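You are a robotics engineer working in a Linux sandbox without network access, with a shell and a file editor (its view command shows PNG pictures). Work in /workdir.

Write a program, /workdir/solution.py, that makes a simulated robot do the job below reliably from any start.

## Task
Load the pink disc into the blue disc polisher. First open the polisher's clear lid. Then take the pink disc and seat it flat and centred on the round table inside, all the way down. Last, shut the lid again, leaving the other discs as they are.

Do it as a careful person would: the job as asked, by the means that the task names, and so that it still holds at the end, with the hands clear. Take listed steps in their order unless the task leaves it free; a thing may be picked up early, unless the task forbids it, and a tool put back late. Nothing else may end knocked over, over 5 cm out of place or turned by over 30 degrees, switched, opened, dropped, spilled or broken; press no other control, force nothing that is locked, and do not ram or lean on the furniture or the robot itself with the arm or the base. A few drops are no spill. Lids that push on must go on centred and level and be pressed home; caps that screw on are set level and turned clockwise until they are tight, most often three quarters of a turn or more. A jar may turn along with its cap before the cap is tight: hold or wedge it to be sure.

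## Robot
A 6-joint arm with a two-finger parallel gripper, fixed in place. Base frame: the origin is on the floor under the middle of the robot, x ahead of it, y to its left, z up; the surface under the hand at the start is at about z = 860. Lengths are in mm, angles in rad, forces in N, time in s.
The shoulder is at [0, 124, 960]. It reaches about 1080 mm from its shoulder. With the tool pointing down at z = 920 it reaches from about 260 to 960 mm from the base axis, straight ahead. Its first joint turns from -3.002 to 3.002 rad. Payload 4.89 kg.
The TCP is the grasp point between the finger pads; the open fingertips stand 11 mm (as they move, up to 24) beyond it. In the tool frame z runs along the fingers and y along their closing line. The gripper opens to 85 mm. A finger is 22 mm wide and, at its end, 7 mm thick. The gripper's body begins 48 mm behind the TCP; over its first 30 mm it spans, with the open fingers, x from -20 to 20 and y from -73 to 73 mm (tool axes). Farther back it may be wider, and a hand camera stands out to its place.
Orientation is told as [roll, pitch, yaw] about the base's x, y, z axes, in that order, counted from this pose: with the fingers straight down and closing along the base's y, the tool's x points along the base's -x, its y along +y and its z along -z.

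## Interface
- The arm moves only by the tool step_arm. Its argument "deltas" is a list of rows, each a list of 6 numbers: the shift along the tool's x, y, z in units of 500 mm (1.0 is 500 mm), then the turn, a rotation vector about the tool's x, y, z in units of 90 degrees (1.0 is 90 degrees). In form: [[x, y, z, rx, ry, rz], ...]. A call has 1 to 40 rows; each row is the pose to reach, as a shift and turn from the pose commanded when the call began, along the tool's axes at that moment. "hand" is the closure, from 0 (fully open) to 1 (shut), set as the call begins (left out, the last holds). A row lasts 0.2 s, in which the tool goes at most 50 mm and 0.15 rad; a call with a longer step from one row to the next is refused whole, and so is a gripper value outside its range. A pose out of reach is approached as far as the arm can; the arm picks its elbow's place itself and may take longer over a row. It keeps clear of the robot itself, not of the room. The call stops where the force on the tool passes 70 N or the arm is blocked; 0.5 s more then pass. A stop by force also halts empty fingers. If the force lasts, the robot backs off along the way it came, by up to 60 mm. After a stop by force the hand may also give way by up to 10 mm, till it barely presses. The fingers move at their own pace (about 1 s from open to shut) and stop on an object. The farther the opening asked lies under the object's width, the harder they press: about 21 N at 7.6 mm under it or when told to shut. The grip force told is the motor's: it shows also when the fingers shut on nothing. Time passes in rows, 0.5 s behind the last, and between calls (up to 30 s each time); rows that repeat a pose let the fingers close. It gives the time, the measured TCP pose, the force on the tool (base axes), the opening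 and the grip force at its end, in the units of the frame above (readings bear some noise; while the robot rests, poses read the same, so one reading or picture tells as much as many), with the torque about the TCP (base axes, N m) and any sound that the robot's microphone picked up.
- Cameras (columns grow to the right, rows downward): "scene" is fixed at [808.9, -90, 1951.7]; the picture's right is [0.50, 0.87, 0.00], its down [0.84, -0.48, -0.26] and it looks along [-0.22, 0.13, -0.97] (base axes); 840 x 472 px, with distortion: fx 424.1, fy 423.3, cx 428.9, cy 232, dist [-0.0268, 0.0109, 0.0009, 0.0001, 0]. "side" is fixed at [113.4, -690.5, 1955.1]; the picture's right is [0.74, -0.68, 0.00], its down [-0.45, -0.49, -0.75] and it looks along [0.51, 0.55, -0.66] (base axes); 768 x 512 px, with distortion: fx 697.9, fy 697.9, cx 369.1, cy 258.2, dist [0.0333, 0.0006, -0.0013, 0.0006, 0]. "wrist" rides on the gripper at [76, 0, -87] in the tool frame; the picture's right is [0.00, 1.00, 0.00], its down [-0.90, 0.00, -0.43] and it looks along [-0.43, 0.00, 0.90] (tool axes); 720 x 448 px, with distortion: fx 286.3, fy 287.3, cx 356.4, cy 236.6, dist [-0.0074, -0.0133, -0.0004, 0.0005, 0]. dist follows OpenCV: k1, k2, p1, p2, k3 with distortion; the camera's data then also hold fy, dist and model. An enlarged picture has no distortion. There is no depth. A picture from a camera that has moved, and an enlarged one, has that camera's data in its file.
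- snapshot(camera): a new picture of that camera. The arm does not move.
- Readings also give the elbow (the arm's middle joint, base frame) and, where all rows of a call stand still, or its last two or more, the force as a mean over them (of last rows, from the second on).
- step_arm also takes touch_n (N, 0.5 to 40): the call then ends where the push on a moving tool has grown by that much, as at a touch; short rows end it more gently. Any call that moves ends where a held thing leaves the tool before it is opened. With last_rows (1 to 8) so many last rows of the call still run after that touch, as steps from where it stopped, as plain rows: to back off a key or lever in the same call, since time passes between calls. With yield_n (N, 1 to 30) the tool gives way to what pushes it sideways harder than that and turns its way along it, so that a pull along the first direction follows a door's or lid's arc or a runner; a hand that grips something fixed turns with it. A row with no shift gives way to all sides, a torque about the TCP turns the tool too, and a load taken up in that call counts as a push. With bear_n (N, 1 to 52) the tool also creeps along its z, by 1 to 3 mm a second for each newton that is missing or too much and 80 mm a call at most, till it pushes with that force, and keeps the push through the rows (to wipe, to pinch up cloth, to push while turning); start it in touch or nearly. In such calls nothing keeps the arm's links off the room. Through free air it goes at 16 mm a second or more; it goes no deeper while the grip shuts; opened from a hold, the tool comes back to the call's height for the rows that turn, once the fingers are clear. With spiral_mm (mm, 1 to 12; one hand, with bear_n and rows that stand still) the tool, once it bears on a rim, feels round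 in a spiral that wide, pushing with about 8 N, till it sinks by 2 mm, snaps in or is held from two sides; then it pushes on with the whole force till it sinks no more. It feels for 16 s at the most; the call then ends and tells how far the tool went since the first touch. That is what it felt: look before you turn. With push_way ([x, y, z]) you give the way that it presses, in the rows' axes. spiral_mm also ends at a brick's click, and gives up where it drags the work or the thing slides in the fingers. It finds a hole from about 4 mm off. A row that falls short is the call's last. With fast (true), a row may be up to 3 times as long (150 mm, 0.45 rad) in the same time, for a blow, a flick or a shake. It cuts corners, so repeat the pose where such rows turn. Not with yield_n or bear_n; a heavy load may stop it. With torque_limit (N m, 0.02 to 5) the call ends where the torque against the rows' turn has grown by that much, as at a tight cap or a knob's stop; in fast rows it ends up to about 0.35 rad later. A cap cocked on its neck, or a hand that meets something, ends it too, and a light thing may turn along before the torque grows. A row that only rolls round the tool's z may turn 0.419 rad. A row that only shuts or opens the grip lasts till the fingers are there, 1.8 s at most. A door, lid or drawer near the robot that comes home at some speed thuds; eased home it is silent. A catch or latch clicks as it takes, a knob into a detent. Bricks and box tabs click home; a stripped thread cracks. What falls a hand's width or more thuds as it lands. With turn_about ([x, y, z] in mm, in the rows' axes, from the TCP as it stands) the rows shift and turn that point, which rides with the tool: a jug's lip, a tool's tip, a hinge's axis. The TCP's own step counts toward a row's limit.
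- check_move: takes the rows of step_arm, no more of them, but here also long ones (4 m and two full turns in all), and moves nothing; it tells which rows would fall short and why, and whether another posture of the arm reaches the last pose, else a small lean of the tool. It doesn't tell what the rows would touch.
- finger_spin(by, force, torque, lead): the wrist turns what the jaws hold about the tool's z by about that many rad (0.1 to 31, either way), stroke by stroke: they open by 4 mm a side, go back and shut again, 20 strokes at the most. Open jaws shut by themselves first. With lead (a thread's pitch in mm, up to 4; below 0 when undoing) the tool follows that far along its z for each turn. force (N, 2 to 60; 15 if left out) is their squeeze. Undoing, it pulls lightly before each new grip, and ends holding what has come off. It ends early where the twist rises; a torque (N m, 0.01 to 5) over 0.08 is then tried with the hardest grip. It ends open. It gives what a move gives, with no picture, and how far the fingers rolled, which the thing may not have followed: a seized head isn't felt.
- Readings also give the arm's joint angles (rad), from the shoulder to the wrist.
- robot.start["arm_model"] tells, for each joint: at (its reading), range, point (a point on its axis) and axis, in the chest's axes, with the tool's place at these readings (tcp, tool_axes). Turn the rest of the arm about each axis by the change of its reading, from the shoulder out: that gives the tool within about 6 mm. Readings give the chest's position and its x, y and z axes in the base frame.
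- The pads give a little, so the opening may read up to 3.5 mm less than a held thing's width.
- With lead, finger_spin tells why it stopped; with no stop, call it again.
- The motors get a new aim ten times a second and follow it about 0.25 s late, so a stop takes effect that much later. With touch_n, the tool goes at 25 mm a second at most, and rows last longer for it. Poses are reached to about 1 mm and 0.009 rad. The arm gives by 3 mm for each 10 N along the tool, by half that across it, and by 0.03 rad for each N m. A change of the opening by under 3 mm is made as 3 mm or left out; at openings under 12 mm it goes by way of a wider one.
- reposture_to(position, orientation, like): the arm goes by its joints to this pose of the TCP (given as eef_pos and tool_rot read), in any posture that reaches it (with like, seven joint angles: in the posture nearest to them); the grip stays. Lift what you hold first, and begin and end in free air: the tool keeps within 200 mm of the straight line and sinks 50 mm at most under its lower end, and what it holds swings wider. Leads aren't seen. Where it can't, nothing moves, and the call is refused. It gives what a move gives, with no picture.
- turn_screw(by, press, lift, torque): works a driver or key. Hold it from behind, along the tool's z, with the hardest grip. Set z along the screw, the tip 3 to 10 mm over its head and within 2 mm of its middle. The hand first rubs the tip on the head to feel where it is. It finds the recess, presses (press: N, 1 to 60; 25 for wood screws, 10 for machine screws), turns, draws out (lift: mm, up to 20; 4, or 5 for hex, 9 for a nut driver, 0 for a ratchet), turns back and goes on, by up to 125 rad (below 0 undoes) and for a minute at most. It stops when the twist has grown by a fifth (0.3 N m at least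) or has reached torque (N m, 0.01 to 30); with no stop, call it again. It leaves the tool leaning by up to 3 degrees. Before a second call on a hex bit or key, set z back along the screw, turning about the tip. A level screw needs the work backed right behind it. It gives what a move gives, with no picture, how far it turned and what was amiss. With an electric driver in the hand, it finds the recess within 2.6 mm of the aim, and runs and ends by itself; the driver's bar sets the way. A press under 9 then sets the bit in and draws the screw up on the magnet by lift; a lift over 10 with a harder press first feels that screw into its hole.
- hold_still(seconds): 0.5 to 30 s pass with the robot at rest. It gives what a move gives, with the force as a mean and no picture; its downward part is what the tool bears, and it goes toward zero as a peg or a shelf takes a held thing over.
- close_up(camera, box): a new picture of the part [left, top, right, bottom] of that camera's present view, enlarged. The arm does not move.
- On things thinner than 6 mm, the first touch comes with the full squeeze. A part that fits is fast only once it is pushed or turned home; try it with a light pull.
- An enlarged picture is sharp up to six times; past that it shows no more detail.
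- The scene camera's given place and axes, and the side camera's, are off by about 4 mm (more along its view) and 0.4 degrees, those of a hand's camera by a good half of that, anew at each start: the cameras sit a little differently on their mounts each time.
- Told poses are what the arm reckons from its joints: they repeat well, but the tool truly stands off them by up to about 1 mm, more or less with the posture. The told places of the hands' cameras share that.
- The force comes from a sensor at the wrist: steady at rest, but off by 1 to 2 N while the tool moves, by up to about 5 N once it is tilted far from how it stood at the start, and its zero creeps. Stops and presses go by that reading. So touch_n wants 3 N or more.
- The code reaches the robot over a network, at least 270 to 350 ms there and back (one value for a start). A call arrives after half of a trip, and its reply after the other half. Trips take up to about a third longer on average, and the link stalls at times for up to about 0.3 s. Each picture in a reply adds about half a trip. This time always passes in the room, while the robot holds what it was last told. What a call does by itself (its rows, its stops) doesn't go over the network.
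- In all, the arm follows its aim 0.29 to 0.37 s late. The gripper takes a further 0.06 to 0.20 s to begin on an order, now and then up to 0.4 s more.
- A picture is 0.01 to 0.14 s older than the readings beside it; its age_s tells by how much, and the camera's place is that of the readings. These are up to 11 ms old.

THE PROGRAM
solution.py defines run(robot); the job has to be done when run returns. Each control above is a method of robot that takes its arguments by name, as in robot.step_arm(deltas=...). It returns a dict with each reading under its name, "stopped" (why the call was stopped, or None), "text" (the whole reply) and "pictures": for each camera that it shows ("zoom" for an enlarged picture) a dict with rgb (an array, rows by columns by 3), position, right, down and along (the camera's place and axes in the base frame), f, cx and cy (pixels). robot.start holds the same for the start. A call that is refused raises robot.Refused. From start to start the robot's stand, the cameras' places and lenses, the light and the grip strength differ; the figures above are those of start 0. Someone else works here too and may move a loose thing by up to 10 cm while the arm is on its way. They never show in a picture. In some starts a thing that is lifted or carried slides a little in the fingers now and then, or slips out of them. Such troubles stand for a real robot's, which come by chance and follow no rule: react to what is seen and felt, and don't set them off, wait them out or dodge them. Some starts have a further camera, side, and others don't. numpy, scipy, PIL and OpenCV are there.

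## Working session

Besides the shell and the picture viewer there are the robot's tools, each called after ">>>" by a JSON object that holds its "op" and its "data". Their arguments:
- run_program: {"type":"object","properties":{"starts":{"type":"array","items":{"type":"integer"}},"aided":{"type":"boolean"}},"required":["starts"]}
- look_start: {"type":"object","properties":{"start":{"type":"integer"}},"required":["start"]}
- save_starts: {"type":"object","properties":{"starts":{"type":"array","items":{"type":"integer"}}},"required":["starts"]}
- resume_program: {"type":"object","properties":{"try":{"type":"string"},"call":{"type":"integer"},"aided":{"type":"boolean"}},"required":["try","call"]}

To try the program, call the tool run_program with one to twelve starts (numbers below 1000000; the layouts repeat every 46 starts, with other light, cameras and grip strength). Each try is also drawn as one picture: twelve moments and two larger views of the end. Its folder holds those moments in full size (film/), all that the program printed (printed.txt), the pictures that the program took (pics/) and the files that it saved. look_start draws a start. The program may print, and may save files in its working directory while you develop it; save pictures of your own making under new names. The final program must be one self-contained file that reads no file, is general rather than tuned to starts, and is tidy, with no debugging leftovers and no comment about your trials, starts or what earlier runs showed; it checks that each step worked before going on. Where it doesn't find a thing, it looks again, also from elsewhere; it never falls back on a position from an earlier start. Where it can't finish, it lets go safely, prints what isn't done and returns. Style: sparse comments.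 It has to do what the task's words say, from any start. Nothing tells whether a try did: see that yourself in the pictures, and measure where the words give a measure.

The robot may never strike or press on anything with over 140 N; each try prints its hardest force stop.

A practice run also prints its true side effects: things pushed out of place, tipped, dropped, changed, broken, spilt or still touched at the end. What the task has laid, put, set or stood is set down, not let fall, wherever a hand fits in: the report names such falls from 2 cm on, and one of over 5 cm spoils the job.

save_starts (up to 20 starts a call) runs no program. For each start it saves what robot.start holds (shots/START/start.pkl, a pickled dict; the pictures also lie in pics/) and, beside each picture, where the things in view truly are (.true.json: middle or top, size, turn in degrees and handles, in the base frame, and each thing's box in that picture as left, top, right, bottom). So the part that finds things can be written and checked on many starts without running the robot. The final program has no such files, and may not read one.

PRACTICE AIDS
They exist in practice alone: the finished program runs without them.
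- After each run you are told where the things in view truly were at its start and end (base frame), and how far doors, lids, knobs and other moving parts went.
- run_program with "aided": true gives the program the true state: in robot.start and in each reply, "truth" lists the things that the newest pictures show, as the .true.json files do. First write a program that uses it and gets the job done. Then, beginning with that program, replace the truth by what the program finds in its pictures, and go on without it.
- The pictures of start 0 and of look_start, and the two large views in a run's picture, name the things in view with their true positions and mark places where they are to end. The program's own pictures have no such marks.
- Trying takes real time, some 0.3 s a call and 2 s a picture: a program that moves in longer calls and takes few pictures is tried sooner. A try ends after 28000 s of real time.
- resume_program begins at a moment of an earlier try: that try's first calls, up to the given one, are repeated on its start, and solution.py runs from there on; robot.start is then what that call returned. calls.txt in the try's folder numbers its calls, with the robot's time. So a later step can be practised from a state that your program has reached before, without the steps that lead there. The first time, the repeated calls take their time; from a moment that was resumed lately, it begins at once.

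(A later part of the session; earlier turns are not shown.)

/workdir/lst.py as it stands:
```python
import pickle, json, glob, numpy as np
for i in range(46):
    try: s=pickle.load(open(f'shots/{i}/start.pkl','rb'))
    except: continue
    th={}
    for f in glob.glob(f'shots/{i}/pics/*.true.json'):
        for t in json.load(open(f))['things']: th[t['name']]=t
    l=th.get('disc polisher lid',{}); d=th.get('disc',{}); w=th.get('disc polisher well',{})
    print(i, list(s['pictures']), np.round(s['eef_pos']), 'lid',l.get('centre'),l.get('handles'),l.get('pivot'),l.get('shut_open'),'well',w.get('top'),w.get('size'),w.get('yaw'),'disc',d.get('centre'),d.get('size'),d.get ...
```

```bash
cd /workdir; python3 lst.py | tail -10; python3 - <<'E'
import cv2, numpy as np, pickle
def proj(p,X):
    d=np.array(X)-p['position']; z=d@p['along']
    return p['cx']+p['f']*(d@p['right'])/z, p['cy']+p['f']*(d@p['down'])/z
import json,glob
ims=[]
for i,c in [(3,'side'),(4,'side'),(11,'side'),(5,'side'),(17,'side'),(33,'side')]:
    s=pickle.load(open(f'shots/{i}/start.pkl','rb')); p=s['pictures'][c]
    th={}
    for f in glob.glob(f'shots/{i}/pics/*.true.json'):
        for t in json.load(open(f))['things']: th[t['name']]=t
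    row=[]
    for X in [th['disc polisher well']['top'],th['disc']['centre']]:
        u,v=proj(p,X)
        im=cv2.getRectSubPix(np.ascontiguousarray(p['rgb'][:,:,::-1]),(230,190),(u,v))
        row.append(cv2.resize(im,None,fx=2.2,fy=2.2,interpolation=cv2.INTER_CUBIC))
    ims.append(np.hstack(row))
cv2.imwrite('/tmp/z.png',np.vstack([np.hstack(ims[j*2:j*2+2]) for j in range(3)]))
E
```

```text
36 ['scene', 'wrist', 'side'] [ 459. -119. 1252.] lid [782.0, 118.0, 940.0] [[740.0, 75.0, 966.0]] [841.0, 176.0, 937.0] [0.0, 100.0] well [785.0, 120.0, 917.0] [132.0, 132.0] -45.0 disc [868.0, -193.0, 926.0] [120.0, 120.0, 2.0] -45.0 93
37 ['scene', 'wrist', 'side'] [ 320. -220. 1300.] lid [712.0, 118.0, 940.0] [[669.0, 75.0, 966.0]] [770.0, 176.0, 937.0] [0.0, 100.0] well [714.0, 120.0, 917.0] [132.0, 132.0] -45.0 disc [797.0, -193.0, 926.0] [120.0, 120.0, 2.0] -45.0 93
38 ['scene', 'wrist', 'side'] [ 306.  238. 1262.] lid [747.0, 153.0, 940.0] [[704.0, 110.0, 966.0]] [805.0, 212.0, 937.0] [0.0, 100.0] well [750.0, 156.0, 917.0] [132.0, 132.0] -45.0 disc [832.0, -157.0, 926.0] [120.0, 120.0, 2.0] -45.0 93
39 ['scene', 'wrist', 'side'] [ 311.  358. 1222.] lid [712.0, 118.0, 940.0] [[669.0, 75.0, 966.0]] [770.0, 176.0, 937.0] [0.0, 100.0] well [714.0, 120.0, 917.0] [132.0, 132.0] -45.0 disc [797.0, -193.0, 926.0] [120.0, 120.0, 2.0] -45.0 93
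40 ['scene', 'wrist', 'side'] [ 374.  103. 1318.] lid [747.0, 153.0, 940.0] [[704.0, 110.0, 966.0]] [805.0, 212.0, 937.0] [0.0, 100.0] well [750.0, 156.0, 917.0] [132.0, 132.0] -45.0 disc [832.0, -157.0, 926.0] [120.0, 120.0, 2.0] -45.0 93
41 ['scene', 'wrist', 'side'] [ 405.  306. 1230.] lid [747.0, 153.0, 940.0] [[704.0, 110.0, 966.0]] [805.0, 212.0, 937.0] [0.0, 100.0] well [750.0, 156.0, 917.0] [132.0, 132.0] -45.0 disc [832.0, -157.0, 926.0] [120.0, 120.0, 2.0] -45.0 93
42 ['scene', 'wrist', 'side'] [ 456. -131. 1236.] lid [747.0, 153.0, 940.0] [[704.0, 110.0, 966.0]] [805.0, 212.0, 937.0] [0.0, 100.0] well [750.0, 156.0, 917.0] [132.0, 132.0] -45.0 disc [769.0, -221.0, 926.0] [120.0, 120.0, 2.0] -45.0 93
43 ['scene', 'wrist', 'side'] [ 439. -303. 1252.] lid [747.0, 153.0, 940.0] [[704.0, 110.0, 966.0]] [805.0, 212.0, 937.0] [0.0, 100.0] well [750.0, 156.0, 917.0] [132.0, 132.0] -45.0 disc [832.0, -157.0, 926.0] [120.0, 120.0, 2.0] -45.0 93
44 ['scene', 'wrist', 'side'] [ 343.  181. 1284.] lid [747.0, 153.0, 940.0] [[704.0, 110.0, 966.0]] [805.0, 212.0, 937.0] [0.0, 100.0] well [750.0, 156.0, 917.0] [132.0, 132.0] -45.0 disc [832.0, -157.0, 926.0] [120.0, 120.0, 2.0] -45.0 93
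45 ['scene', 'wrist', 'side'] [ 323.  215. 1245.] lid [747.0, 153.0, 940.0] [[704.0, 110.0, 966.0]] [805.0, 212.0, 937.0] [0.0, 100.0] well [750.0, 156.0, 917.0] [132.0, 132.0] -45.0 disc [832.0, -157.0, 926.0] [120.0, 120.0, 2.0] -45.0 93
```

View /tmp/z.png

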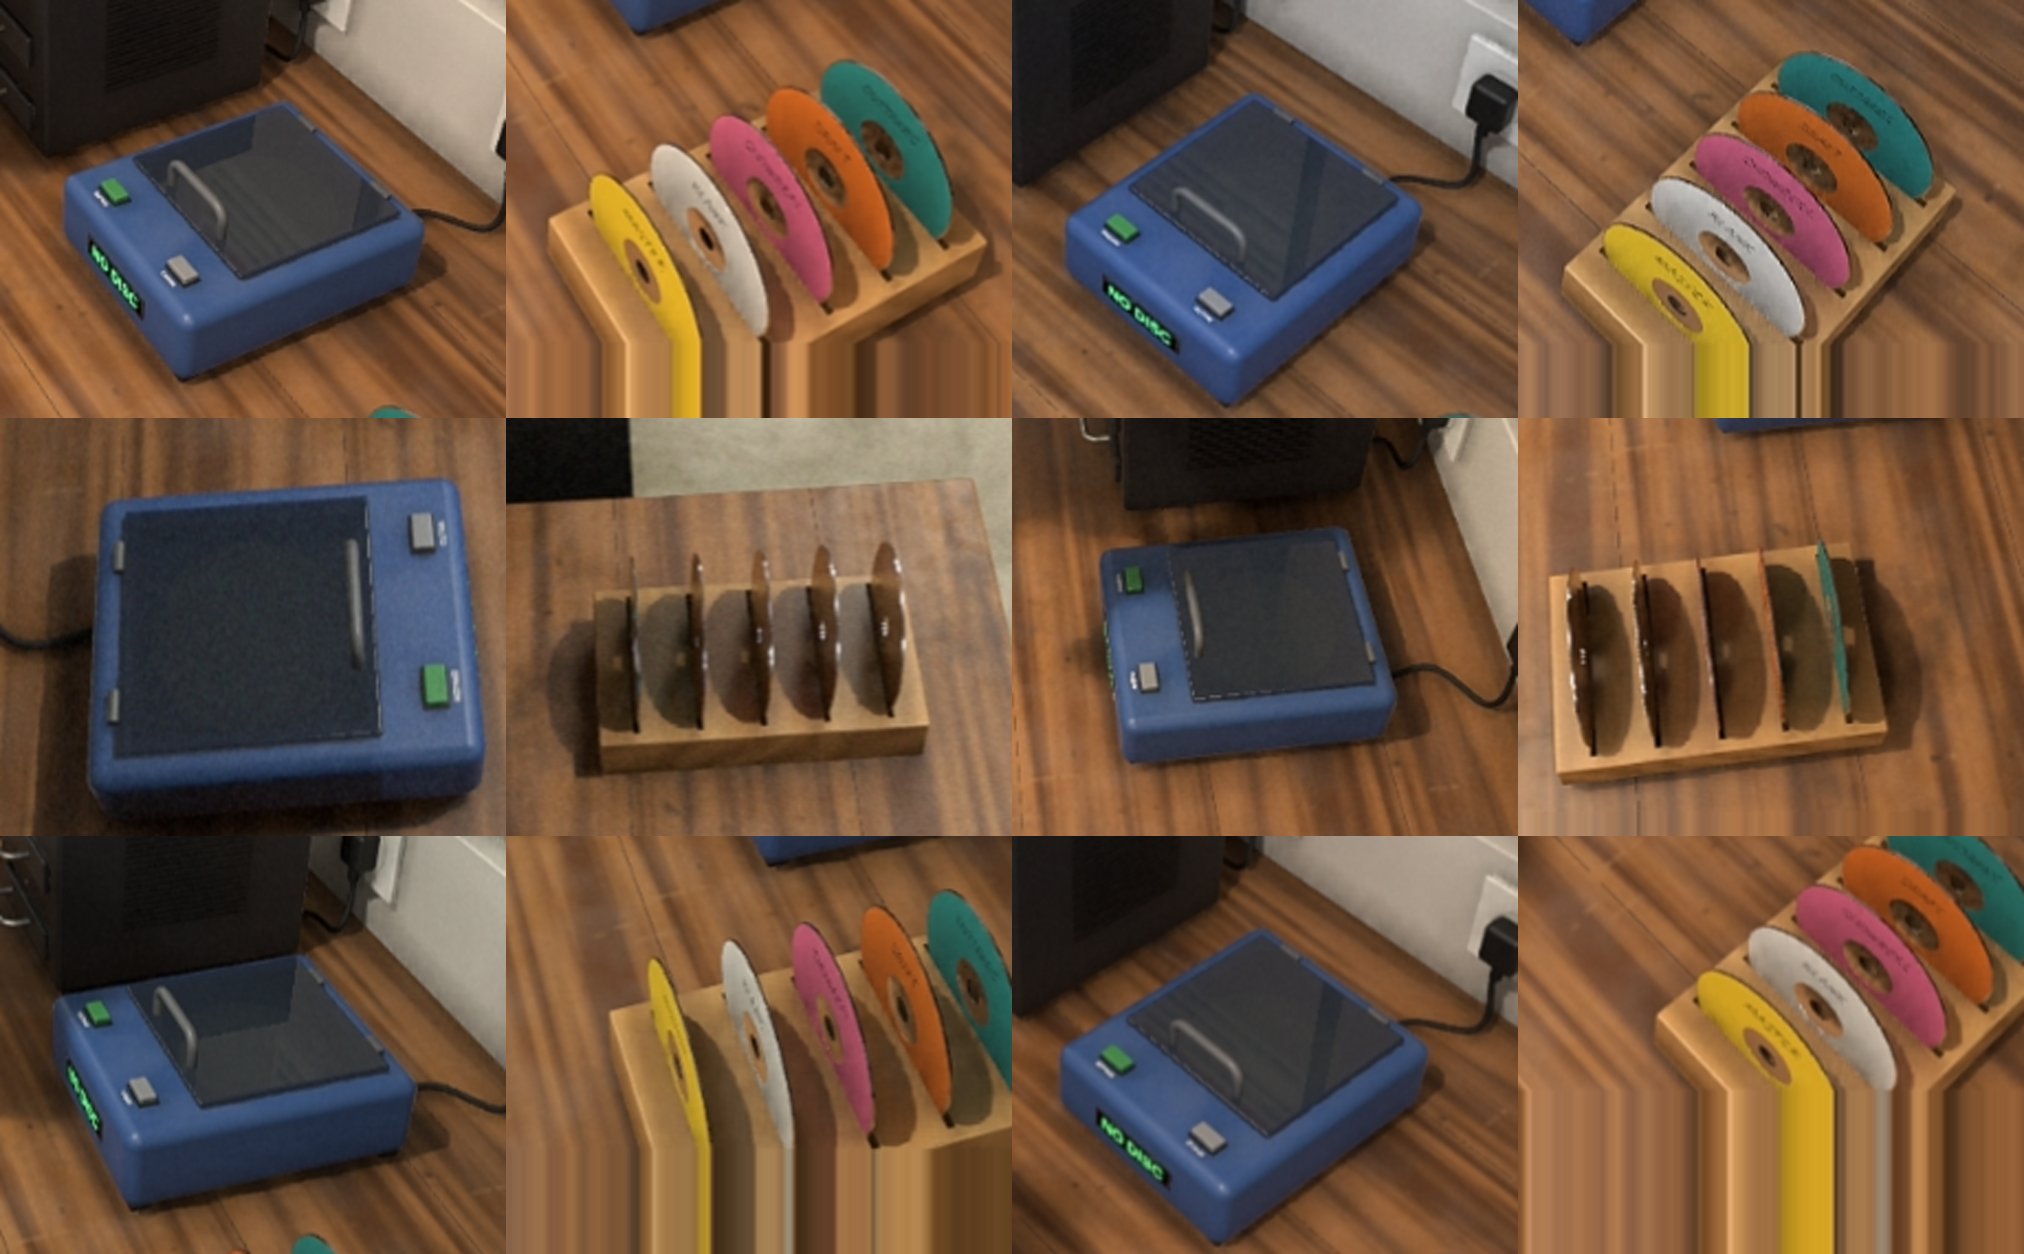

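```bash
mkdir -p /workdir/dev; cd /workdir/dev; cat > lib.py <<'E'
import numpy as np, cv2, pickle
from scipy.spatial.transform import Rotation as Rot
np.set_printoptions(precision=2, suppress=True, linewidth=200)
R0 = np.diag([-1.0, 1.0, -1.0])
Z = np.array([0, 0, 1.0])
def unit(v): v=np.asarray(v,float); return v/np.linalg.norm(v)
def turn(axis, deg): return Rot.from_rotvec(unit(axis)*np.radians(deg)).as_matrix()
def frame(z, x):
    z=unit(z); x=unit(x-z*(np.dot(x,z))); return np.column_stack([x,np.cross(z,x),z])
class Arm:
    def __init__(s, robot):
        s.r=robot; s.n=0; s.take(robot.start); s.cp,s.cR=s.p.copy(),s.R.copy()
    def take(s, rep):
        s.last=rep
        if 'eef_pos' in rep:
            s.p=np.array(rep['eef_pos'],float); s.R=Rot.from_euler('xyz',rep['tool_rot']).as_matrix()@R0
            s.f=np.array(rep['force']); s.w=rep['grip_width']
        return rep
    def rows(s, path, mm, rad):
        p,R=s.cp,s.cR; out=[]
        for q,Q in path:
            rv=Rot.from_matrix(R.T@Q).as_rotvec()
            n=max(1,int(np.ceil(max(np.linalg.norm(q-p)/mm,np.linalg.norm(rv)/rad))))
            for k in range(1,n+1):
                out.append((p+(q-p)*k/n, R@Rot.from_rotvec(rv*k/n).as_matrix()))
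            p,R=q,Q
        return out
    def deltas(s, rows):
        return [list(map(float,np.r_[s.cR.T@(q-s.cp)/500, Rot.from_matrix(s.cR.T@Q).as_rotvec()/(np.pi/2)])) for q,Q in rows]
    def go(s, path, mm=40, rad=0.13, tag='', **kw):
        rows=s.rows([(np.array(q,float),Q) for q,Q in path],mm,rad)
        for i in range(0,len(rows),20):
            part=rows[i:i+20]
            rep=s.take(s.r.step_arm(deltas=s.deltas(part),**kw))
            if rep['stopped'] or 'yield_n' in kw or 'bear_n' in kw:
                s.cp,s.cR=s.p.copy(),s.R.copy()
            else: s.cp,s.cR=part[-1]
            print(tag,'t',rep['t'],'p',s.p,'err',s.p-part[-1][0],'rerr',Rot.from_matrix(s.R@part[-1][1].T).as_rotvec()*57.3,'f',s.f,'tq',rep['ft_torque'],'w',s.w,rep['grip_force'],'stop',rep['stopped'],list(rep.get('pictures',{})), rep.get('sound',''))
            if rep['stopped']: print(rep['text']); return False
        return True
    def grip(s, w, tag='grip'):
        return s.go([(s.cp,s.cR)],hand=float(np.clip(1-w/85,0,1)),tag=tag)
    def snap(s, cam, name=None):
        rep=s.r.snapshot(camera=cam); p=rep['pictures'][cam]; s.keep(p,name,rep); return p
    def zoom(s, cam, box, name=None):
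        rep=s.r.close_up(camera=cam,box=[int(b) for b in box]); p=rep['pictures']['zoom']; s.keep(p,name,rep); return p
    def keep(s,p,name,rep):
        if 'truth' in rep: s.truth=rep['truth']
        if name:
            pickle.dump(dict(p,tcp=s.p,R=s.R,w=s.w,truth=rep.get('truth')),open(name+'.pkl','wb'))
def proj(p,X):
    d=np.asarray(X,float)-p['position']; z=d@p['along']
    x,y=d@p['right']/z,d@p['down']/z
    if p.get('dist') is not None:
        k1,k2,p1,p2,k3=p['dist']; r=x*x+y*y; g=1+r*(k1+r*(k2+r*k3))
        x,y=x*g+2*p1*x*y+p2*(r+2*x*x), y*g+p1*(r+2*y*y)+2*p2*x*y
    return np.stack([p['cx']+p['f']*x,p['cy']+p.get('fy',p['f'])*y],-1)
def things(tr):
    return tr['things'] if isinstance(tr,dict) else tr
def zoom_at(a,cam,X,half,name=None):
    p=a.r.start['pictures'][cam] if cam!='wrist' else a.snap('wrist')
    u,v=proj(p,X); H,W=p['rgb'].shape[:2]
    u=np.clip(u,half,W-half); v=np.clip(v,half*0.75,H-half*0.75)
    return a.zoom(cam,[u-half,v-half*0.75,u+half,v+half*0.75],name)
E
cat > e1.py <<'E'
def run(robot):
    a=Arm(robot)
    th={t['name']:t for t in things(robot.start['truth'])}
    W=np.array(th['disc polisher well']['top']); lid=th['disc polisher lid']
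    v=unit(lid['axis']); u=np.cross(v,Z); P=np.array(lid['pivot']); H=np.array(lid['handles'][0])
    D=np.array(th['disc']['centre'])
    Rd=frame(-Z,-u)
    print(robot.check_move(deltas=a.deltas([(W-u*100+Z*250,Rd)]))['text'])
    a.go([(W-u*100+Z*260,Rd)],tag='over')
    print(a.last['text']); print(a.last.keys())
    a.snap('wrist','w_over')
    Rv=turn(v,15)@Rd
    a.go([(W+u*10+Z*130,Rv)],tag='close')
    a.snap('wrist','w_close')
    a.go([(W-u*100+Z*260,Rd),(D-u*60+Z*200,Rd)],tag='rack')
    a.snap('wrist','w_rack')
    # handle grasp, pitched
    for sgn in (1,-1):
      for ang in (45,):
        z=unit(u*np.cos(np.radians(ang))-Z*np.sin(np.radians(ang)))
        print(sgn,robot.check_move(deltas=a.deltas([(H-z*60,frame(z,v*sgn))]))['text'])
    z=unit(u-Z); Rh=frame(z,-v)
    a.go([(H-z*200,Rh),(H-z*70,Rh)],hand=0.7,tag='pre')
    print(a.last['text'])
    a.snap('wrist','w_pre')
    zoom_at(a,'side',H,100,'s_pre')
    zoom_at(a,'scene',H,100,'c_pre')
E
cat lib.py e1.py > ../solution.py
```

```text
(no output)
```

>>> {"op": "run_program", "data": {"starts": [5], "aided": true}}

```text
start 5: the program ran to its end; ended at 19 s after 13 calls; force stops 0; side effects: none; picture: runs/004_start5/film.png
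truly, at the start (base frame, mm): disc polisher lid middle [747.0, 82.0, 940.0], turned to -0.0 degrees (shut 0.0, open 100.0); disc middle [833.0, -228.0, 926.0], turned -45.0 degrees; disc polisher well top [750.0, 85.0, 917.0], turned -45.0 degrees; disc polisher repair key middle [638.0, 44.0, 939.0], slid to -0.0 (shut 0.0, open 3.0); disc polisher clean key middle [709.0, -27.0, 939.0], slid to -0.0 (shut 0.0, open 3.0); disc copier verify key middle [506.0, 181.0, 1037.0], slid to -0.0 (shut 0.0, open 3.0); disc copier copy key middle [450.0, 238.0, 1037.0], slid to -0.0 (shut 0.0, open 3.0); disc middle [769.0, -292.0, 926.0], turned -45.0 degrees; disc polisher middle [736.0, 71.0, 897.0], turned -45.0 degrees; disc middle [801.0, -260.0, 926.0], turned -45.0 degrees; disc copier upper tray middle [516.0, 248.0, 968.0], slid to 0.0 (shut 0.0, open 150.0); disc middle [864.0, -196.0, 926.0], turned -45.0 degrees
truly, at the end (base frame, mm): disc polisher lid middle [747.0, 82.0, 940.0], turned to -0.0 degrees (shut 0.0, open 100.0); disc middle [833.0, -228.0, 926.0], turned -45.0 degrees; disc polisher well top [750.0, 85.0, 917.0], turned -45.0 degrees; disc polisher clean key middle [709.0, -27.0, 939.0], slid to -0.0 (shut 0.0, open 3.0); disc polisher repair key middle [638.0, 44.0, 939.0], slid to -0.0 (shut 0.0, open 3.0); disc polisher middle [736.0, 71.0, 897.0], turned -45.0 degrees; disc copier verify key middle [506.0, 181.0, 1037.0], slid to -0.0 (shut 0.0, open 3.0); disc copier upper tray middle [516.0, 248.0, 968.0], slid to 0.0 (shut 0.0, open 150.0); disc middle [864.0, -196.0, 926.0], turned -45.0 degrees; disc middle [896.0, -164.0, 926.0], turned -45.0 degrees; disc middle [801.0, -260.0, 926.0], turned -45.0 degrees; disc copier lower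 tray middle [516.0, 248.0, 898.0], slid to 0.0 (shut 0.0, open 150.0); disc copier middle [566.0, 297.0, 980.0], turned -45.0 degrees; disc stand middle [835.0, -226.0, 880.0], turned -45.0 degrees; disc polisher cord middle [900.0, 167.0, 876.0]; disc copier copy key middle [450.0, 238.0, 1037.0], slid to -0.0 (shut 0.0, open 3.0)
truly, parts that move: disc polisher lid turns from 0 (shut) to 100 (open) degrees: -0 at the start, -0 to -0 on the way, -0 at the end; disc polisher repair key slides from 0 (shut) to 3 (open) mm: -0 at the start, -0 to -0 on the way, -0 at the end; disc polisher clean key slides from 0 (shut) to 3 (open) mm: -0 at the start, -0 to -0 on the way, -0 at the end; disc copier verify key slides from 0 (shut) to 3 (open) mm: -0 at the start, -0 to -0 on the way, -0 at the end; disc copier copy key slides from 0 (shut) to 3 (open) mm: -0 at the start, -0 to -0 on the way, -0 at the end; disc copier upper tray slides from 0 (shut) to 150 (open) mm: 0 at the start, 0 to 0 on the way, 0 at the end; disc copier lower tray slides from 0 (shut) to 150 (open) mm: 0 at the start, 0 to 0 on the way, 0 at the end; transfer bench third top drawer slides from 0 (shut) to 400 (open) mm: 0 at the start, 0 to 0 on the way, 0 at the end
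every row is in reach
over t 2.6 p [ 679.4   14.7 1176.5] err [ 0.11  0.41 -0.5 ] rerr [-0.08  0.08 -0.02] f [-0.7 -1.5 -0.1] tq [0.21, -0.12, 0.01] w 85.2 0.0 stop None [] 
t: 2.6
eef_pos: [679.4, 14.7, 1176.5]
tool_rot: [0.0, 0.002, 0.785]
force: [-0.7, -1.5, -0.1]
ft_torque: [0.21, -0.12, 0.01]
grip_width: 85.2
grip_force: 0.0
joint angles: [-0.194, 0.278, 0.0, 1.166, 1.442, 1.573, -0.979]
elbow: [175.9, -16.1, 1369.1]
joints allow a turn about the tool's z of: [4.014, -1.92]
chest position: [0.1, 0.1, 959.9]
chest axes: [[1.0, 0.0001, 0.0], [-0.0001, 1.0, 0.0], [0.0, 0.0, 1.0]]
dict_keys(['stopped', 'text', 't', 'eef_pos', 'tool_rot', 'force', 'ft_torque', 'grip_width', 'grip_force', 'joint angles', 'elbow', "joints allow a turn about the tool's z of", 'chest position', 'chest axes', 'truth', 'pictures'])
close t 5.2 p [ 756.9   92.7 1046.4] err [-0.17  0.63 -0.6 ] rerr [-0.13  0.13 -0.19] f [-0.8 -0.3 -0.1] tq [0.03, -0.08, 0.05] w 85.2 0.0 stop None [] 
rack t 10.2 p [ 821.1 -237.4 1126. ] err [-0.47  1.03  0.  ] rerr [-0.08 -0.08 -0.08] f [-0.7 -0.6 -0.1] tq [0.08, -0.08, 0.0] w 85.2 0.1 stop None [] 
1 every row is in reach
-1 every row is in reach
pre t 16.9 p [ 669.4    4.6 1015.7] err [ 0.4 -0.4  0.2] rerr [-0.02  0.02  0.1 ] f [-0.7 -2.7 -1.1] tq [0.32, -0.17, 0.15] w 25.5 0.1 stop None [] 
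t: 16.9
eef_pos: [669.4, 4.6, 1015.7]
tool_rot: [-0.785, 0.0, 2.358]
force: [-0.7, -2.7, -1.1]
ft_torque: [0.32, -0.17, 0.15]
grip_width: 25.5
grip_force: 0.1
joint angles: [-0.504, 0.15, 0.0, 2.018, 2.435, 0.822, -2.756]
elbow: [119.0, -23.9, 1380.1]
joints allow a turn about the tool's z of: [5.76, -0.175]
chest position: [0.1, 0.1, 959.9]
chest axes: [[1.0, 0.0, 0.0], [0.0, 1.0, 0.0], [0.0, 0.0, 1.0]]
```

```bash
cd /workdir; ls -R runs/004_start5 | head -60; cat runs/004_start5/calls.txt; cat > dev/mont.py <<'E'
import sys, cv2, numpy as np
out=sys.argv[1]; cols=int(sys.argv[2]); w=int(sys.argv[3])
ims=[]
for f in sys.argv[4:]:
    im=cv2.imread(f); im=cv2.resize(im,(w,int(im.shape[0]*w/im.shape[1])),interpolation=cv2.INTER_CUBIC if im.shape[1]<w else cv2.INTER_AREA)
    cv2.putText(im,f.split('/')[-3][-10:]+'/'+f.split('/')[-1][:-4] if f.count('/')>1 else f,(4,16),0,0.5,(0,255,255),1); ims.append(im)
h=max(i.shape[0] for i in ims)
ims=[np.pad(i,((0,h-i.shape[0]),(0,0),(0,0))) for i in ims]
while len(ims)%cols: ims.append(np.zeros_like(ims[0]))
cv2.imwrite(out,np.vstack([np.hstack(ims[j:j+cols]) for j in range(0,len(ims),cols)]))
E
python3 dev/mont.py /tmp/m.png 2 900 runs/004_start5/pics/*[1-9]*_*.png
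```

```text
runs/004_start5:
c_pre.pkl
calls.txt
film
film.png
pics
printed.txt
s_pre.pkl
solution.py
w_close.pkl
w_over.pkl
w_pre.pkl
w_rack.pkl

runs/004_start5/film:
00_0s.png
01_0s.png
02_5s.png
03_5s.png
04_5s.png
05_10s.png
06_10s.png
07_17s.png
08_17s.png
09_17s.png
10_19s.png
11_19s.png

runs/004_start5/pics:
000_scene.json
000_scene.png
000_side.json
000_side.png
000_wrist.json
000_wrist.png
003_wrist.json
003_wrist.png
006_wrist.json
006_wrist.png
009_wrist.json
009_wrist.png
014_wrist.json
014_wrist.png
015_zoom.json
015_zoom.png
016_zoom.json
016_zoom.png
1 0.2 s check_move
2 2.6 s step_arm
3 3.0 s snapshot
4 5.2 s step_arm
5 5.5 s snapshot
6 10.2 s step_arm
7 10.6 s snapshot
8 11.1 s check_move
9 11.4 s check_move
10 16.9 s step_arm
11 17.3 s snapshot
12 17.8 s close_up
13 18.3 s close_up
```

View /tmp/m.png

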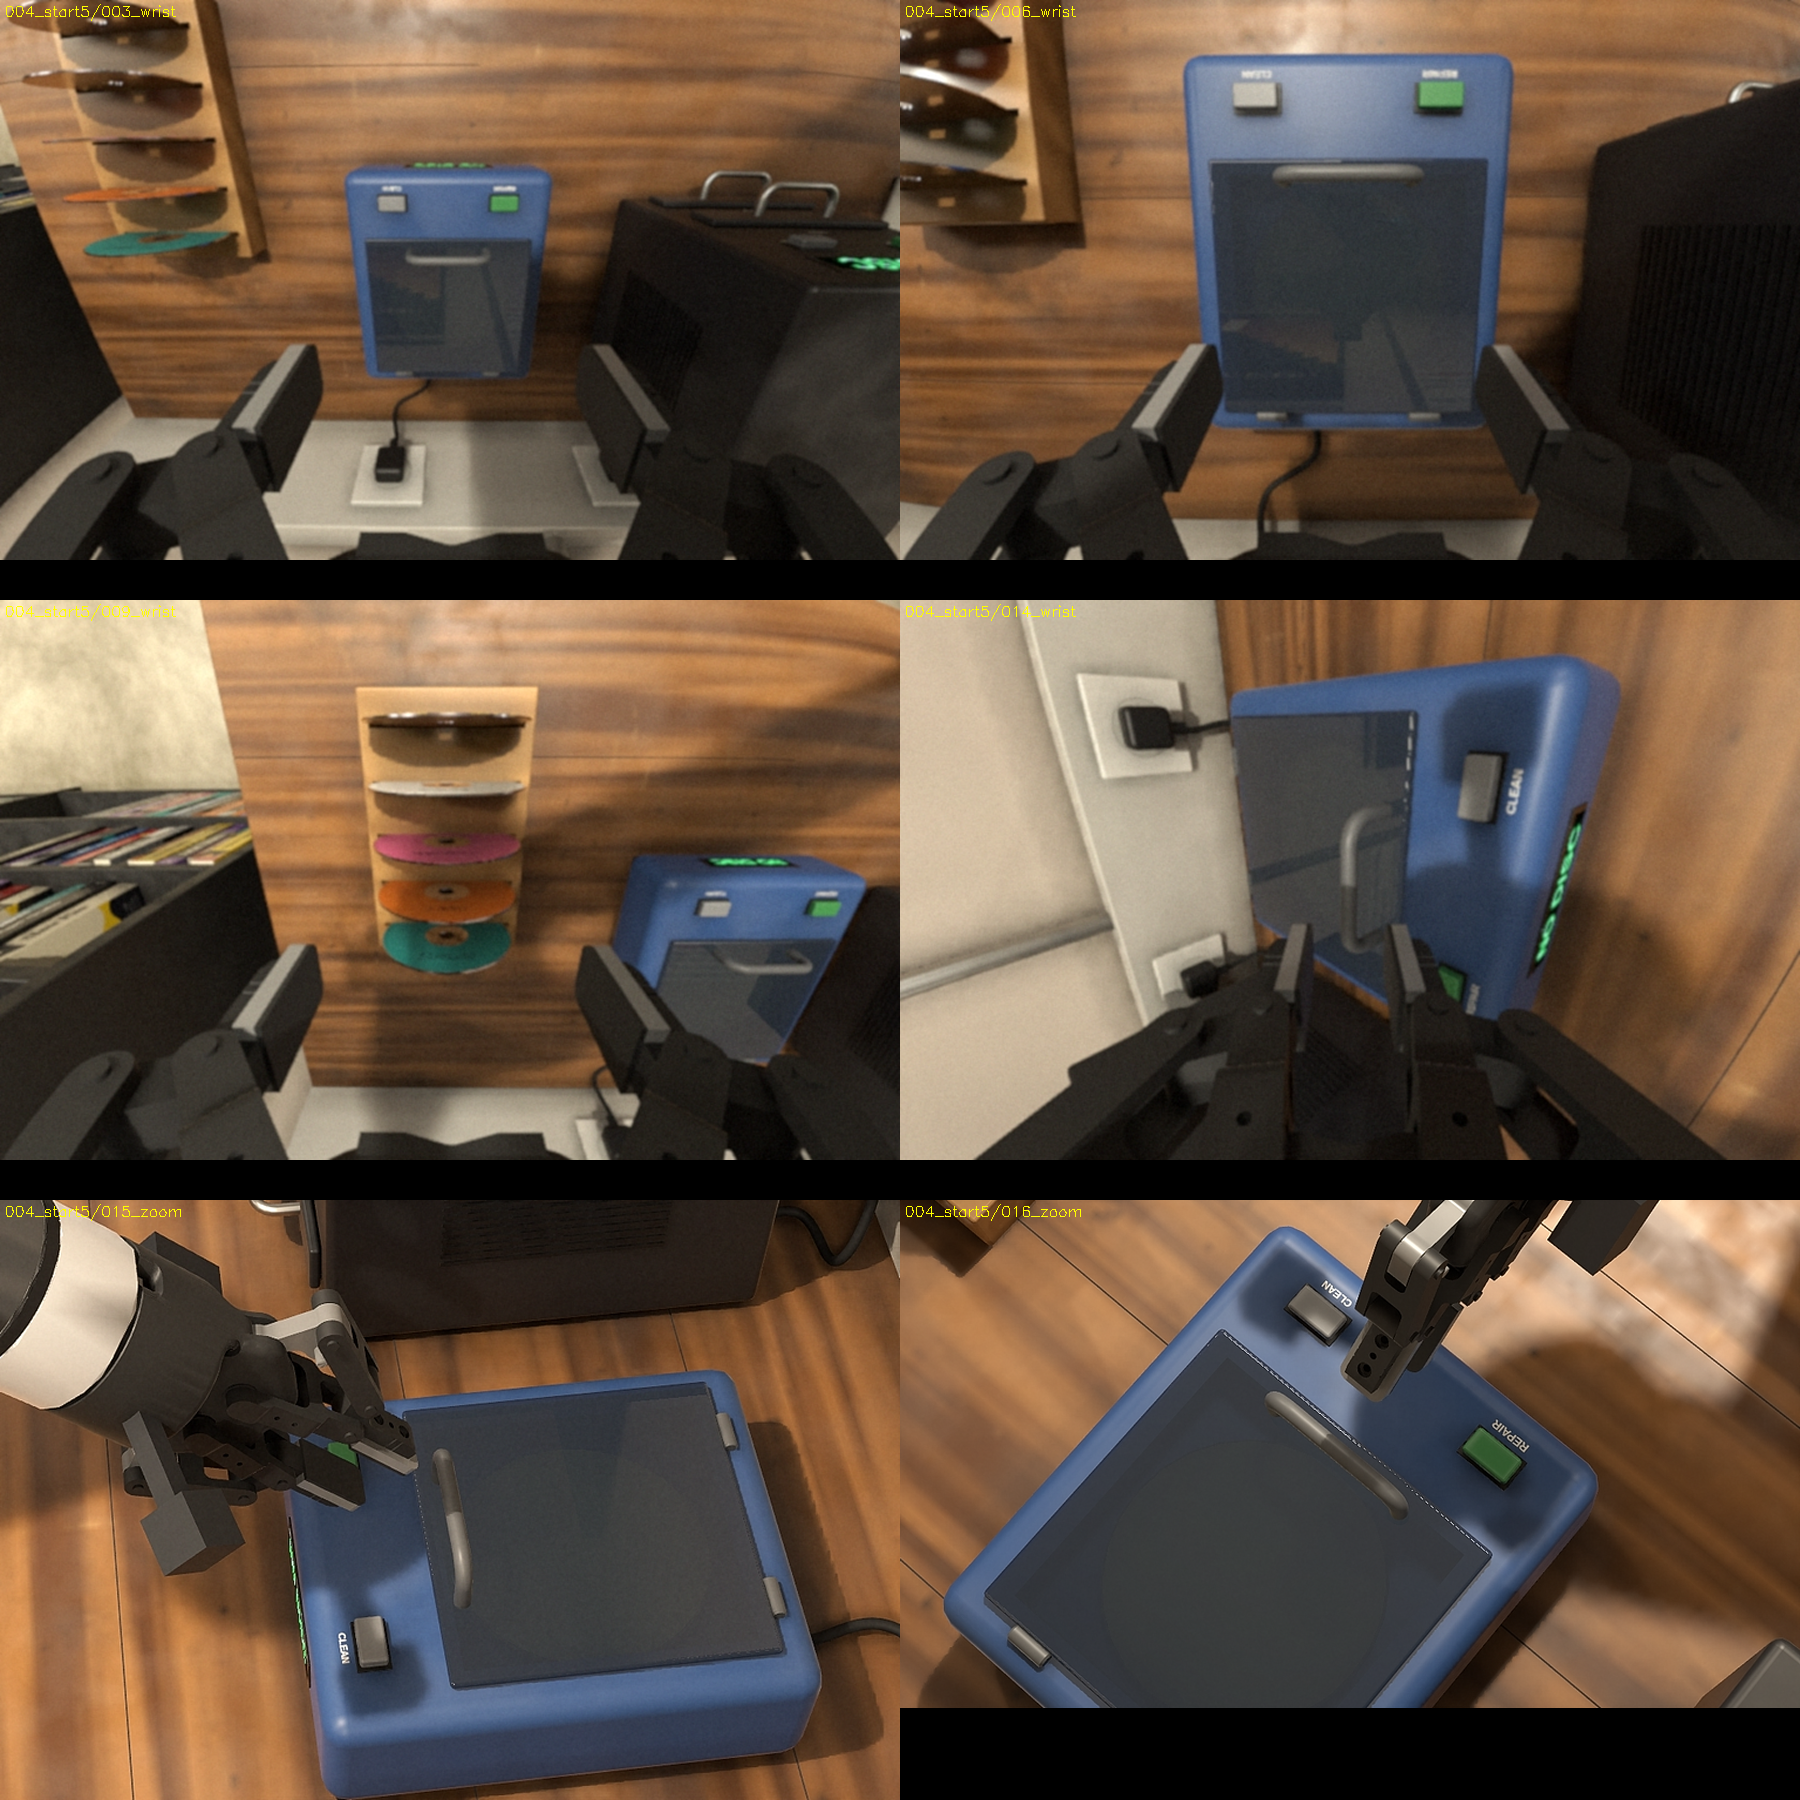

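```bash
cd /workdir/dev; cat > e2.py <<'E'
def lidnow(a):
    a.snap('side')
    return [t['now'] for t in things(a.truth) if t['name']=='disc polisher lid']
def run(robot):
    a=Arm(robot)
    th={t['name']:t for t in things(robot.start['truth'])}
    W=np.array(th['disc polisher well']['top']); lid=th['disc polisher lid']
    v=unit(lid['axis']); u=np.cross(v,Z); P=np.array(lid['pivot']); H=np.array(lid['handles'][0])
    def hand(th, back=0):
        bar=P+turn(v,th)@(H-P)
        pitch=50+th*0.45
        z=u*np.cos(np.radians(pitch))-Z*np.sin(np.radians(pitch))
        return bar-z*(15+back), frame(z,v)
    a.go([hand(0,200),hand(0,40)],hand=0.72,tag='pre')
    a.go([hand(0)],tag='in',touch_n=8)
    zoom_at(a,'side',H,70,'s_in')
    a.grip(4)
    zoom_at(a,'side',H,70,'s_grip')
    for t0 in range(0,100,20):
        a.go([hand(t) for t in np.arange(t0+4,min(t0+20,98)+.1,2)],tag=f'lid{t0}')
        print(lidnow(a))
    zoom_at(a,'side',P+Z*120,100,'s_open')
    a.grip(20)
    print(lidnow(a))
    a.go([hand(98,60)],tag='out')
    print(lidnow(a))
    Rd=frame(-Z,-u)
    a.go([(a.cp-u*100+Z*30,a.cR),(W-u*50+Z*200,Rd)],hand=0,tag='over')
    a.snap('wrist','w_over')
    zoom_at(a,'wrist',W,140,'wz_over')
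    zoom_at(a,'side',W,90,'s_well')
    zoom_at(a,'scene',W,90,'c_well')
    print(lidnow(a))
E
cat lib.py e2.py > ../solution.py
```

```text
(no output)
```

>>> {"op": "run_program", "data": {"starts": [5], "aided": true}}

```text
start 5: the program ran to its end; ended at 38 s after 27 calls; force stops 0; side effects: none; picture: runs/005_start5/film.png
truly, at the start (base frame, mm): disc polisher lid middle [747.0, 82.0, 940.0], turned to -0.0 degrees (shut 0.0, open 100.0); disc middle [833.0, -228.0, 926.0], turned -45.0 degrees; disc polisher well top [750.0, 85.0, 917.0], turned -45.0 degrees; disc polisher repair key middle [638.0, 44.0, 939.0], slid to -0.0 (shut 0.0, open 3.0); disc polisher clean key middle [709.0, -27.0, 939.0], slid to -0.0 (shut 0.0, open 3.0); disc copier verify key middle [506.0, 181.0, 1037.0], slid to -0.0 (shut 0.0, open 3.0); disc copier copy key middle [450.0, 238.0, 1037.0], slid to -0.0 (shut 0.0, open 3.0); disc middle [769.0, -292.0, 926.0], turned -45.0 degrees; disc polisher middle [736.0, 71.0, 897.0], turned -45.0 degrees; disc middle [801.0, -260.0, 926.0], turned -45.0 degrees; disc copier upper tray middle [516.0, 248.0, 968.0], slid to 0.0 (shut 0.0, open 150.0); disc middle [864.0, -196.0, 926.0], turned -45.0 degrees
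truly, at the end (base frame, mm): disc polisher lid middle [816.0, 151.0, 1018.0], turned to 98.0 degrees (shut 0.0, open 100.0); disc middle [833.0, -228.0, 926.0], turned -45.0 degrees; disc polisher well top [750.0, 85.0, 917.0], turned -45.0 degrees; disc polisher clean key middle [709.0, -27.0, 939.0], slid to -0.0 (shut 0.0, open 3.0); disc polisher repair key middle [638.0, 44.0, 939.0], slid to -0.0 (shut 0.0, open 3.0); disc polisher table middle [750.0, 85.0, 914.0], turned to 0.0 degrees (shut 0.0, open 360.0); disc polisher middle [736.0, 71.0, 897.0], turned -45.0 degrees; disc copier verify key middle [506.0, 181.0, 1037.0], slid to -0.0 (shut 0.0, open 3.0); disc polisher plug middle [950.0, 186.0, 955.0], turned -45.0 degrees; disc copier upper tray middle [516.0, 248.0, 968.0], slid to 0.0 (shut 0.0, open 150.0); disc copier middle [566.0, 297.0, 980.0], turned -45.0 degrees; disc polisher cord middle [901.0, 167.0, 876.0]; disc middle [896.0, -164.0, 926.0], turned -45.0 degrees; disc copier copy key middle [450.0, 238.0, 1037.0], slid to -0.0 (shut 0.0, open 3.0); disc middle [864.0, -196.0, 926.0], turned -45.0 degrees; disc copier lower tray middle [516.0, 248.0, 898.0], slid to 0.0 (shut 0.0, open 150.0)
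truly, parts that move: disc polisher lid turns from 0 (shut) to 100 (open) degrees: -0 at the start, -0 to 98.6 on the way, 98 at the end; disc polisher repair key slides from 0 (shut) to 3 (open) mm: -0 at the start, -0 to -0 on the way, -0 at the end; disc polisher clean key slides from 0 (shut) to 3 (open) mm: -0 at the start, -0 to -0 on the way, -0 at the end; disc copier verify key slides from 0 (shut) to 3 (open) mm: -0 at the start, -0 to -0 on the way, -0 at the end; disc copier copy key slides from 0 (shut) to 3 (open) mm: -0 at the start, -0 to -0 on the way, -0 at the end; disc copier upper tray slides from 0 (shut) to 150 (open) mm: 0 at the start, 0 to 0 on the way, 0 at the end; disc copier lower tray slides from 0 (shut) to 150 (open) mm: 0 at the start, 0 to 0 on the way, 0 at the end; disc polisher table turns from 0 (shut) to 360 (open) degrees: -0 at the start, -0 to -0 on the way, 0 at the end
pre t 3.5 p [ 678.4   14.8 1008.5] err [-0.6  -0.2   0.37] rerr [-0.09  0.09 -0.09] f [-0.7 -2.7 -1.6] tq [0.37, -0.2, 0.14] w 24.3 0.0 stop None [] 
in t 6.1 p [696.7  33.4 977.1] err [-0.48  0.22 -0.39] rerr [-0.01  0.01 -0.09] f [-1.1 -2.4 -0.7] tq [0.28, -0.2, 0.08] w 24.3 0.1 stop None [] 
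grip t 8.2 p [696.7  33.4 977. ] err [-0.48  0.22 -0.49] rerr [ 0.12  0.21 -0.32] f [-1.1 -2.9 -1. ] tq [0.42, -0.19, 0.01] w 8.1 31.6 stop None [] 
lid0 t 11.5 p [ 711.3   47.7 1026.2] err [-0.37  0.03 -0.  ] rerr [ 0.08  0.24 -0.44] f [-2.4 -2.7 -2. ] tq [0.36, 0.01, -0.15] w 8.1 32.0 stop None [] 
[20.2]
lid20 t 14.8 p [ 736.4   73.  1065.4] err [-0.55  0.05  0.01] rerr [ 0.    0.32 -0.38] f [-2.  -2.  -1.2] tq [0.26, -0.01, -0.24] w 8.1 31.4 stop None [] 
[40.3]
lid40 t 18.2 p [ 770.1  106.7 1090.4] err [-0.02  0.58 -0.03] rerr [ 0.09  0.08 -0.61] f [-4.5 -0.1 -0.6] tq [0.09, -0.25, -0.37] w 8.1 31.3 stop None [] 
[60.5]
lid60 t 21.5 p [ 806.8  143.4 1098. ] err [-0.53  0.07 -0.36] rerr [-0.07 -0.09 -0.61] f [-3.6  0.7 -0.9] tq [-0.04, -0.15, -0.31] w 8.1 31.6 stop None [] 
[80.4]
lid80 t 24.7 p [ 840.5  176.9 1089.8] err [-0.19  0.21 -0.27] rerr [-0.1  -0.06 -0.61] f [-2.2  0.5 -0.4] tq [-0.06, -0.02, -0.29] w 8.1 31.3 stop None [] 
[98.6]
grip t 27.6 p [ 840.7  176.6 1089.9] err [ 0.01 -0.09 -0.17] rerr [-0.06 -0.1  -0.09] f [-0.4 -0.7  0. ] tq [0.09, -0.04, 0.0] w 20.1 0.0 stop None [] 
[98.0]
out t 29.6 p [ 841.1  178.1 1128.9] err [ -2.62  -1.62 -21.02] rerr [ 0.06 -0.31 -0.09] f [-0.2 -0.6 -0.2] tq [0.09, 0.0, 0.0] w 20.1 0.2 stop None [] 
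[98.0]
over t 34.4 p [ 712.5   48.3 1094.2] err [ -2.14  -1.34 -22.8 ] rerr [ 0.04 -0.2  -0.02] f [-0.1 -0.2 -0.1] tq [0.04, -0.01, 0.01] w 84.9 0.1 stop None [] 
[98.0]
```

```bash
cd /workdir; ls runs/005_start5/pics | grep zoom.png; python3 dev/mont.py /tmp/m.png 3 640 runs/005_start5/pics/*zoom.png; python3 - <<'E'
import pickle
p=pickle.load(open('/workdir/runs/005_start5/wz_over.pkl','rb'))
for t in p['truth']: 
    if 'polisher' in t['name'] or 'stand' in t['name']: print(t)
print({k:v for k,v in p.items() if k not in('rgb','truth')},p['rgb'].shape)
p=pickle.load(open('/workdir/runs/004_start5/w_rack.pkl','rb'))
for t in p['truth']: 
    if t['name'] in('disc','disc stand'): print(t)
E
```

```text
004_zoom.png
006_zoom.png
020_zoom.png
030_zoom.png
031_zoom.png
032_zoom.png
{'name': 'disc polisher lid', 'centre': [816.0, 151.0, 1018.0], 'handles': [[840.0, 175.0, 1075.0]], 'moves': 'turns', 'axis': [-0.71, 0.71, 0.0], 'pivot': [806.0, 141.0, 937.0], 'now': 98.0, 'shut_open': [0.0, 100.0]}
{'name': 'disc polisher well', 'top': [750.0, 85.0, 917.0], 'size': [132.0, 132.0], 'yaw': -45.0}
{'name': 'disc polisher clean key', 'centre': [709.0, -27.0, 939.0], 'moves': 'slides', 'axis': [0.0, 0.0, -1.0], 'now': -0.0, 'shut_open': [0.0, 3.0]}
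{'name': 'disc polisher repair key', 'centre': [638.0, 44.0, 939.0], 'moves': 'slides', 'axis': [0.0, 0.0, -1.0], 'now': -0.0, 'shut_open': [0.0, 3.0]}
{'name': 'disc polisher table', 'centre': [750.0, 85.0, 914.0], 'moves': 'turns', 'axis': [0.0, 0.0, 1.0], 'pivot': [750.0, 85.0, 910.0], 'now': 0.0, 'shut_open': [0.0, 360.0]}
{'name': 'disc polisher', 'centre': [736.0, 71.0, 897.0], 'size': [190.0, 230.0, 75.0], 'yaw': -45.0, 'tilt': 0, 'foot_top_z': [860.0, 935.0]}
{'name': 'disc polisher plug', 'centre': [950.0, 186.0, 955.0], 'size': [36.0, 40.0, 43.0], 'yaw': -45.0, 'tilt': 90, 'foot_top_z': [935.0, 975.0]}
{'name': 'disc polisher cord', 'centre': [901.0, 167.0, 876.0], 'corners': [[943.0, 174.0, 884.0], [941.0, 181.0, 911.0], [834.0, 139.0, 876.0], [834.0, 139.0, 876.0]], 'top_z': 925.0}
{'position': array([ 659.4,   -5.6, 1180.5]), 'right': array([-0.7056,  0.7087, -0.0015]), 'down': array([0.6381, 0.6361, 0.4337]), 'along': array([ 0.3084,  0.305 , -0.9011]), 'f': 612.6, 'cx': 358.9, 'cy': 223.9, 'age_s': 0.083, 'tcp': array([ 712.5,   48.3, 1094.2]), 'R': array([[-7.07385086e-01, -7.06819523e-01,  3.53580680e-03],
       [-7.06822000e-01,  7.07391095e-01,  7.05692527e-04],
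       [-2.99999550e-03, -1.99998967e-03, -9.99993500e-01]]), 'w': 84.9} (450, 720, 3)
{'name': 'disc', 'centre': [833.0, -228.0, 926.0], 'size': [120.0, 120.0, 2.0], 'yaw': -45.0, 'tilt': 93, 'foot_top_z': [866.0, 986.0]}
{'name': 'disc', 'centre': [801.0, -260.0, 926.0], 'size': [120.0, 120.0, 2.0], 'yaw': -45.0, 'tilt': 93, 'foot_top_z': [866.0, 986.0]}
{'name': 'disc', 'centre': [864.0, -196.0, 926.0], 'size': [120.0, 120.0, 2.0], 'yaw': -45.0, 'tilt': 93, 'foot_top_z': [866.0, 986.0]}
{'name': 'disc', 'centre': [769.0, -292.0, 926.0], 'size': [120.0, 120.0, 2.0], 'yaw': -45.0, 'tilt': 93, 'foot_top_z': [866.0, 986.0]}
{'name': 'disc', 'centre': [896.0, -164.0, 926.0], 'size': [120.0, 120.0, 2.0], 'yaw': -45.0, 'tilt': 93, 'foot_top_z': [866.0, 986.0]}
{'name': 'disc stand', 'centre': [835.0, -226.0, 880.0], 'size': [140.0, 233.0, 40.0], 'yaw': -45.0, 'tilt': 0, 'foot_top_z': [860.0, 900.0]}
```

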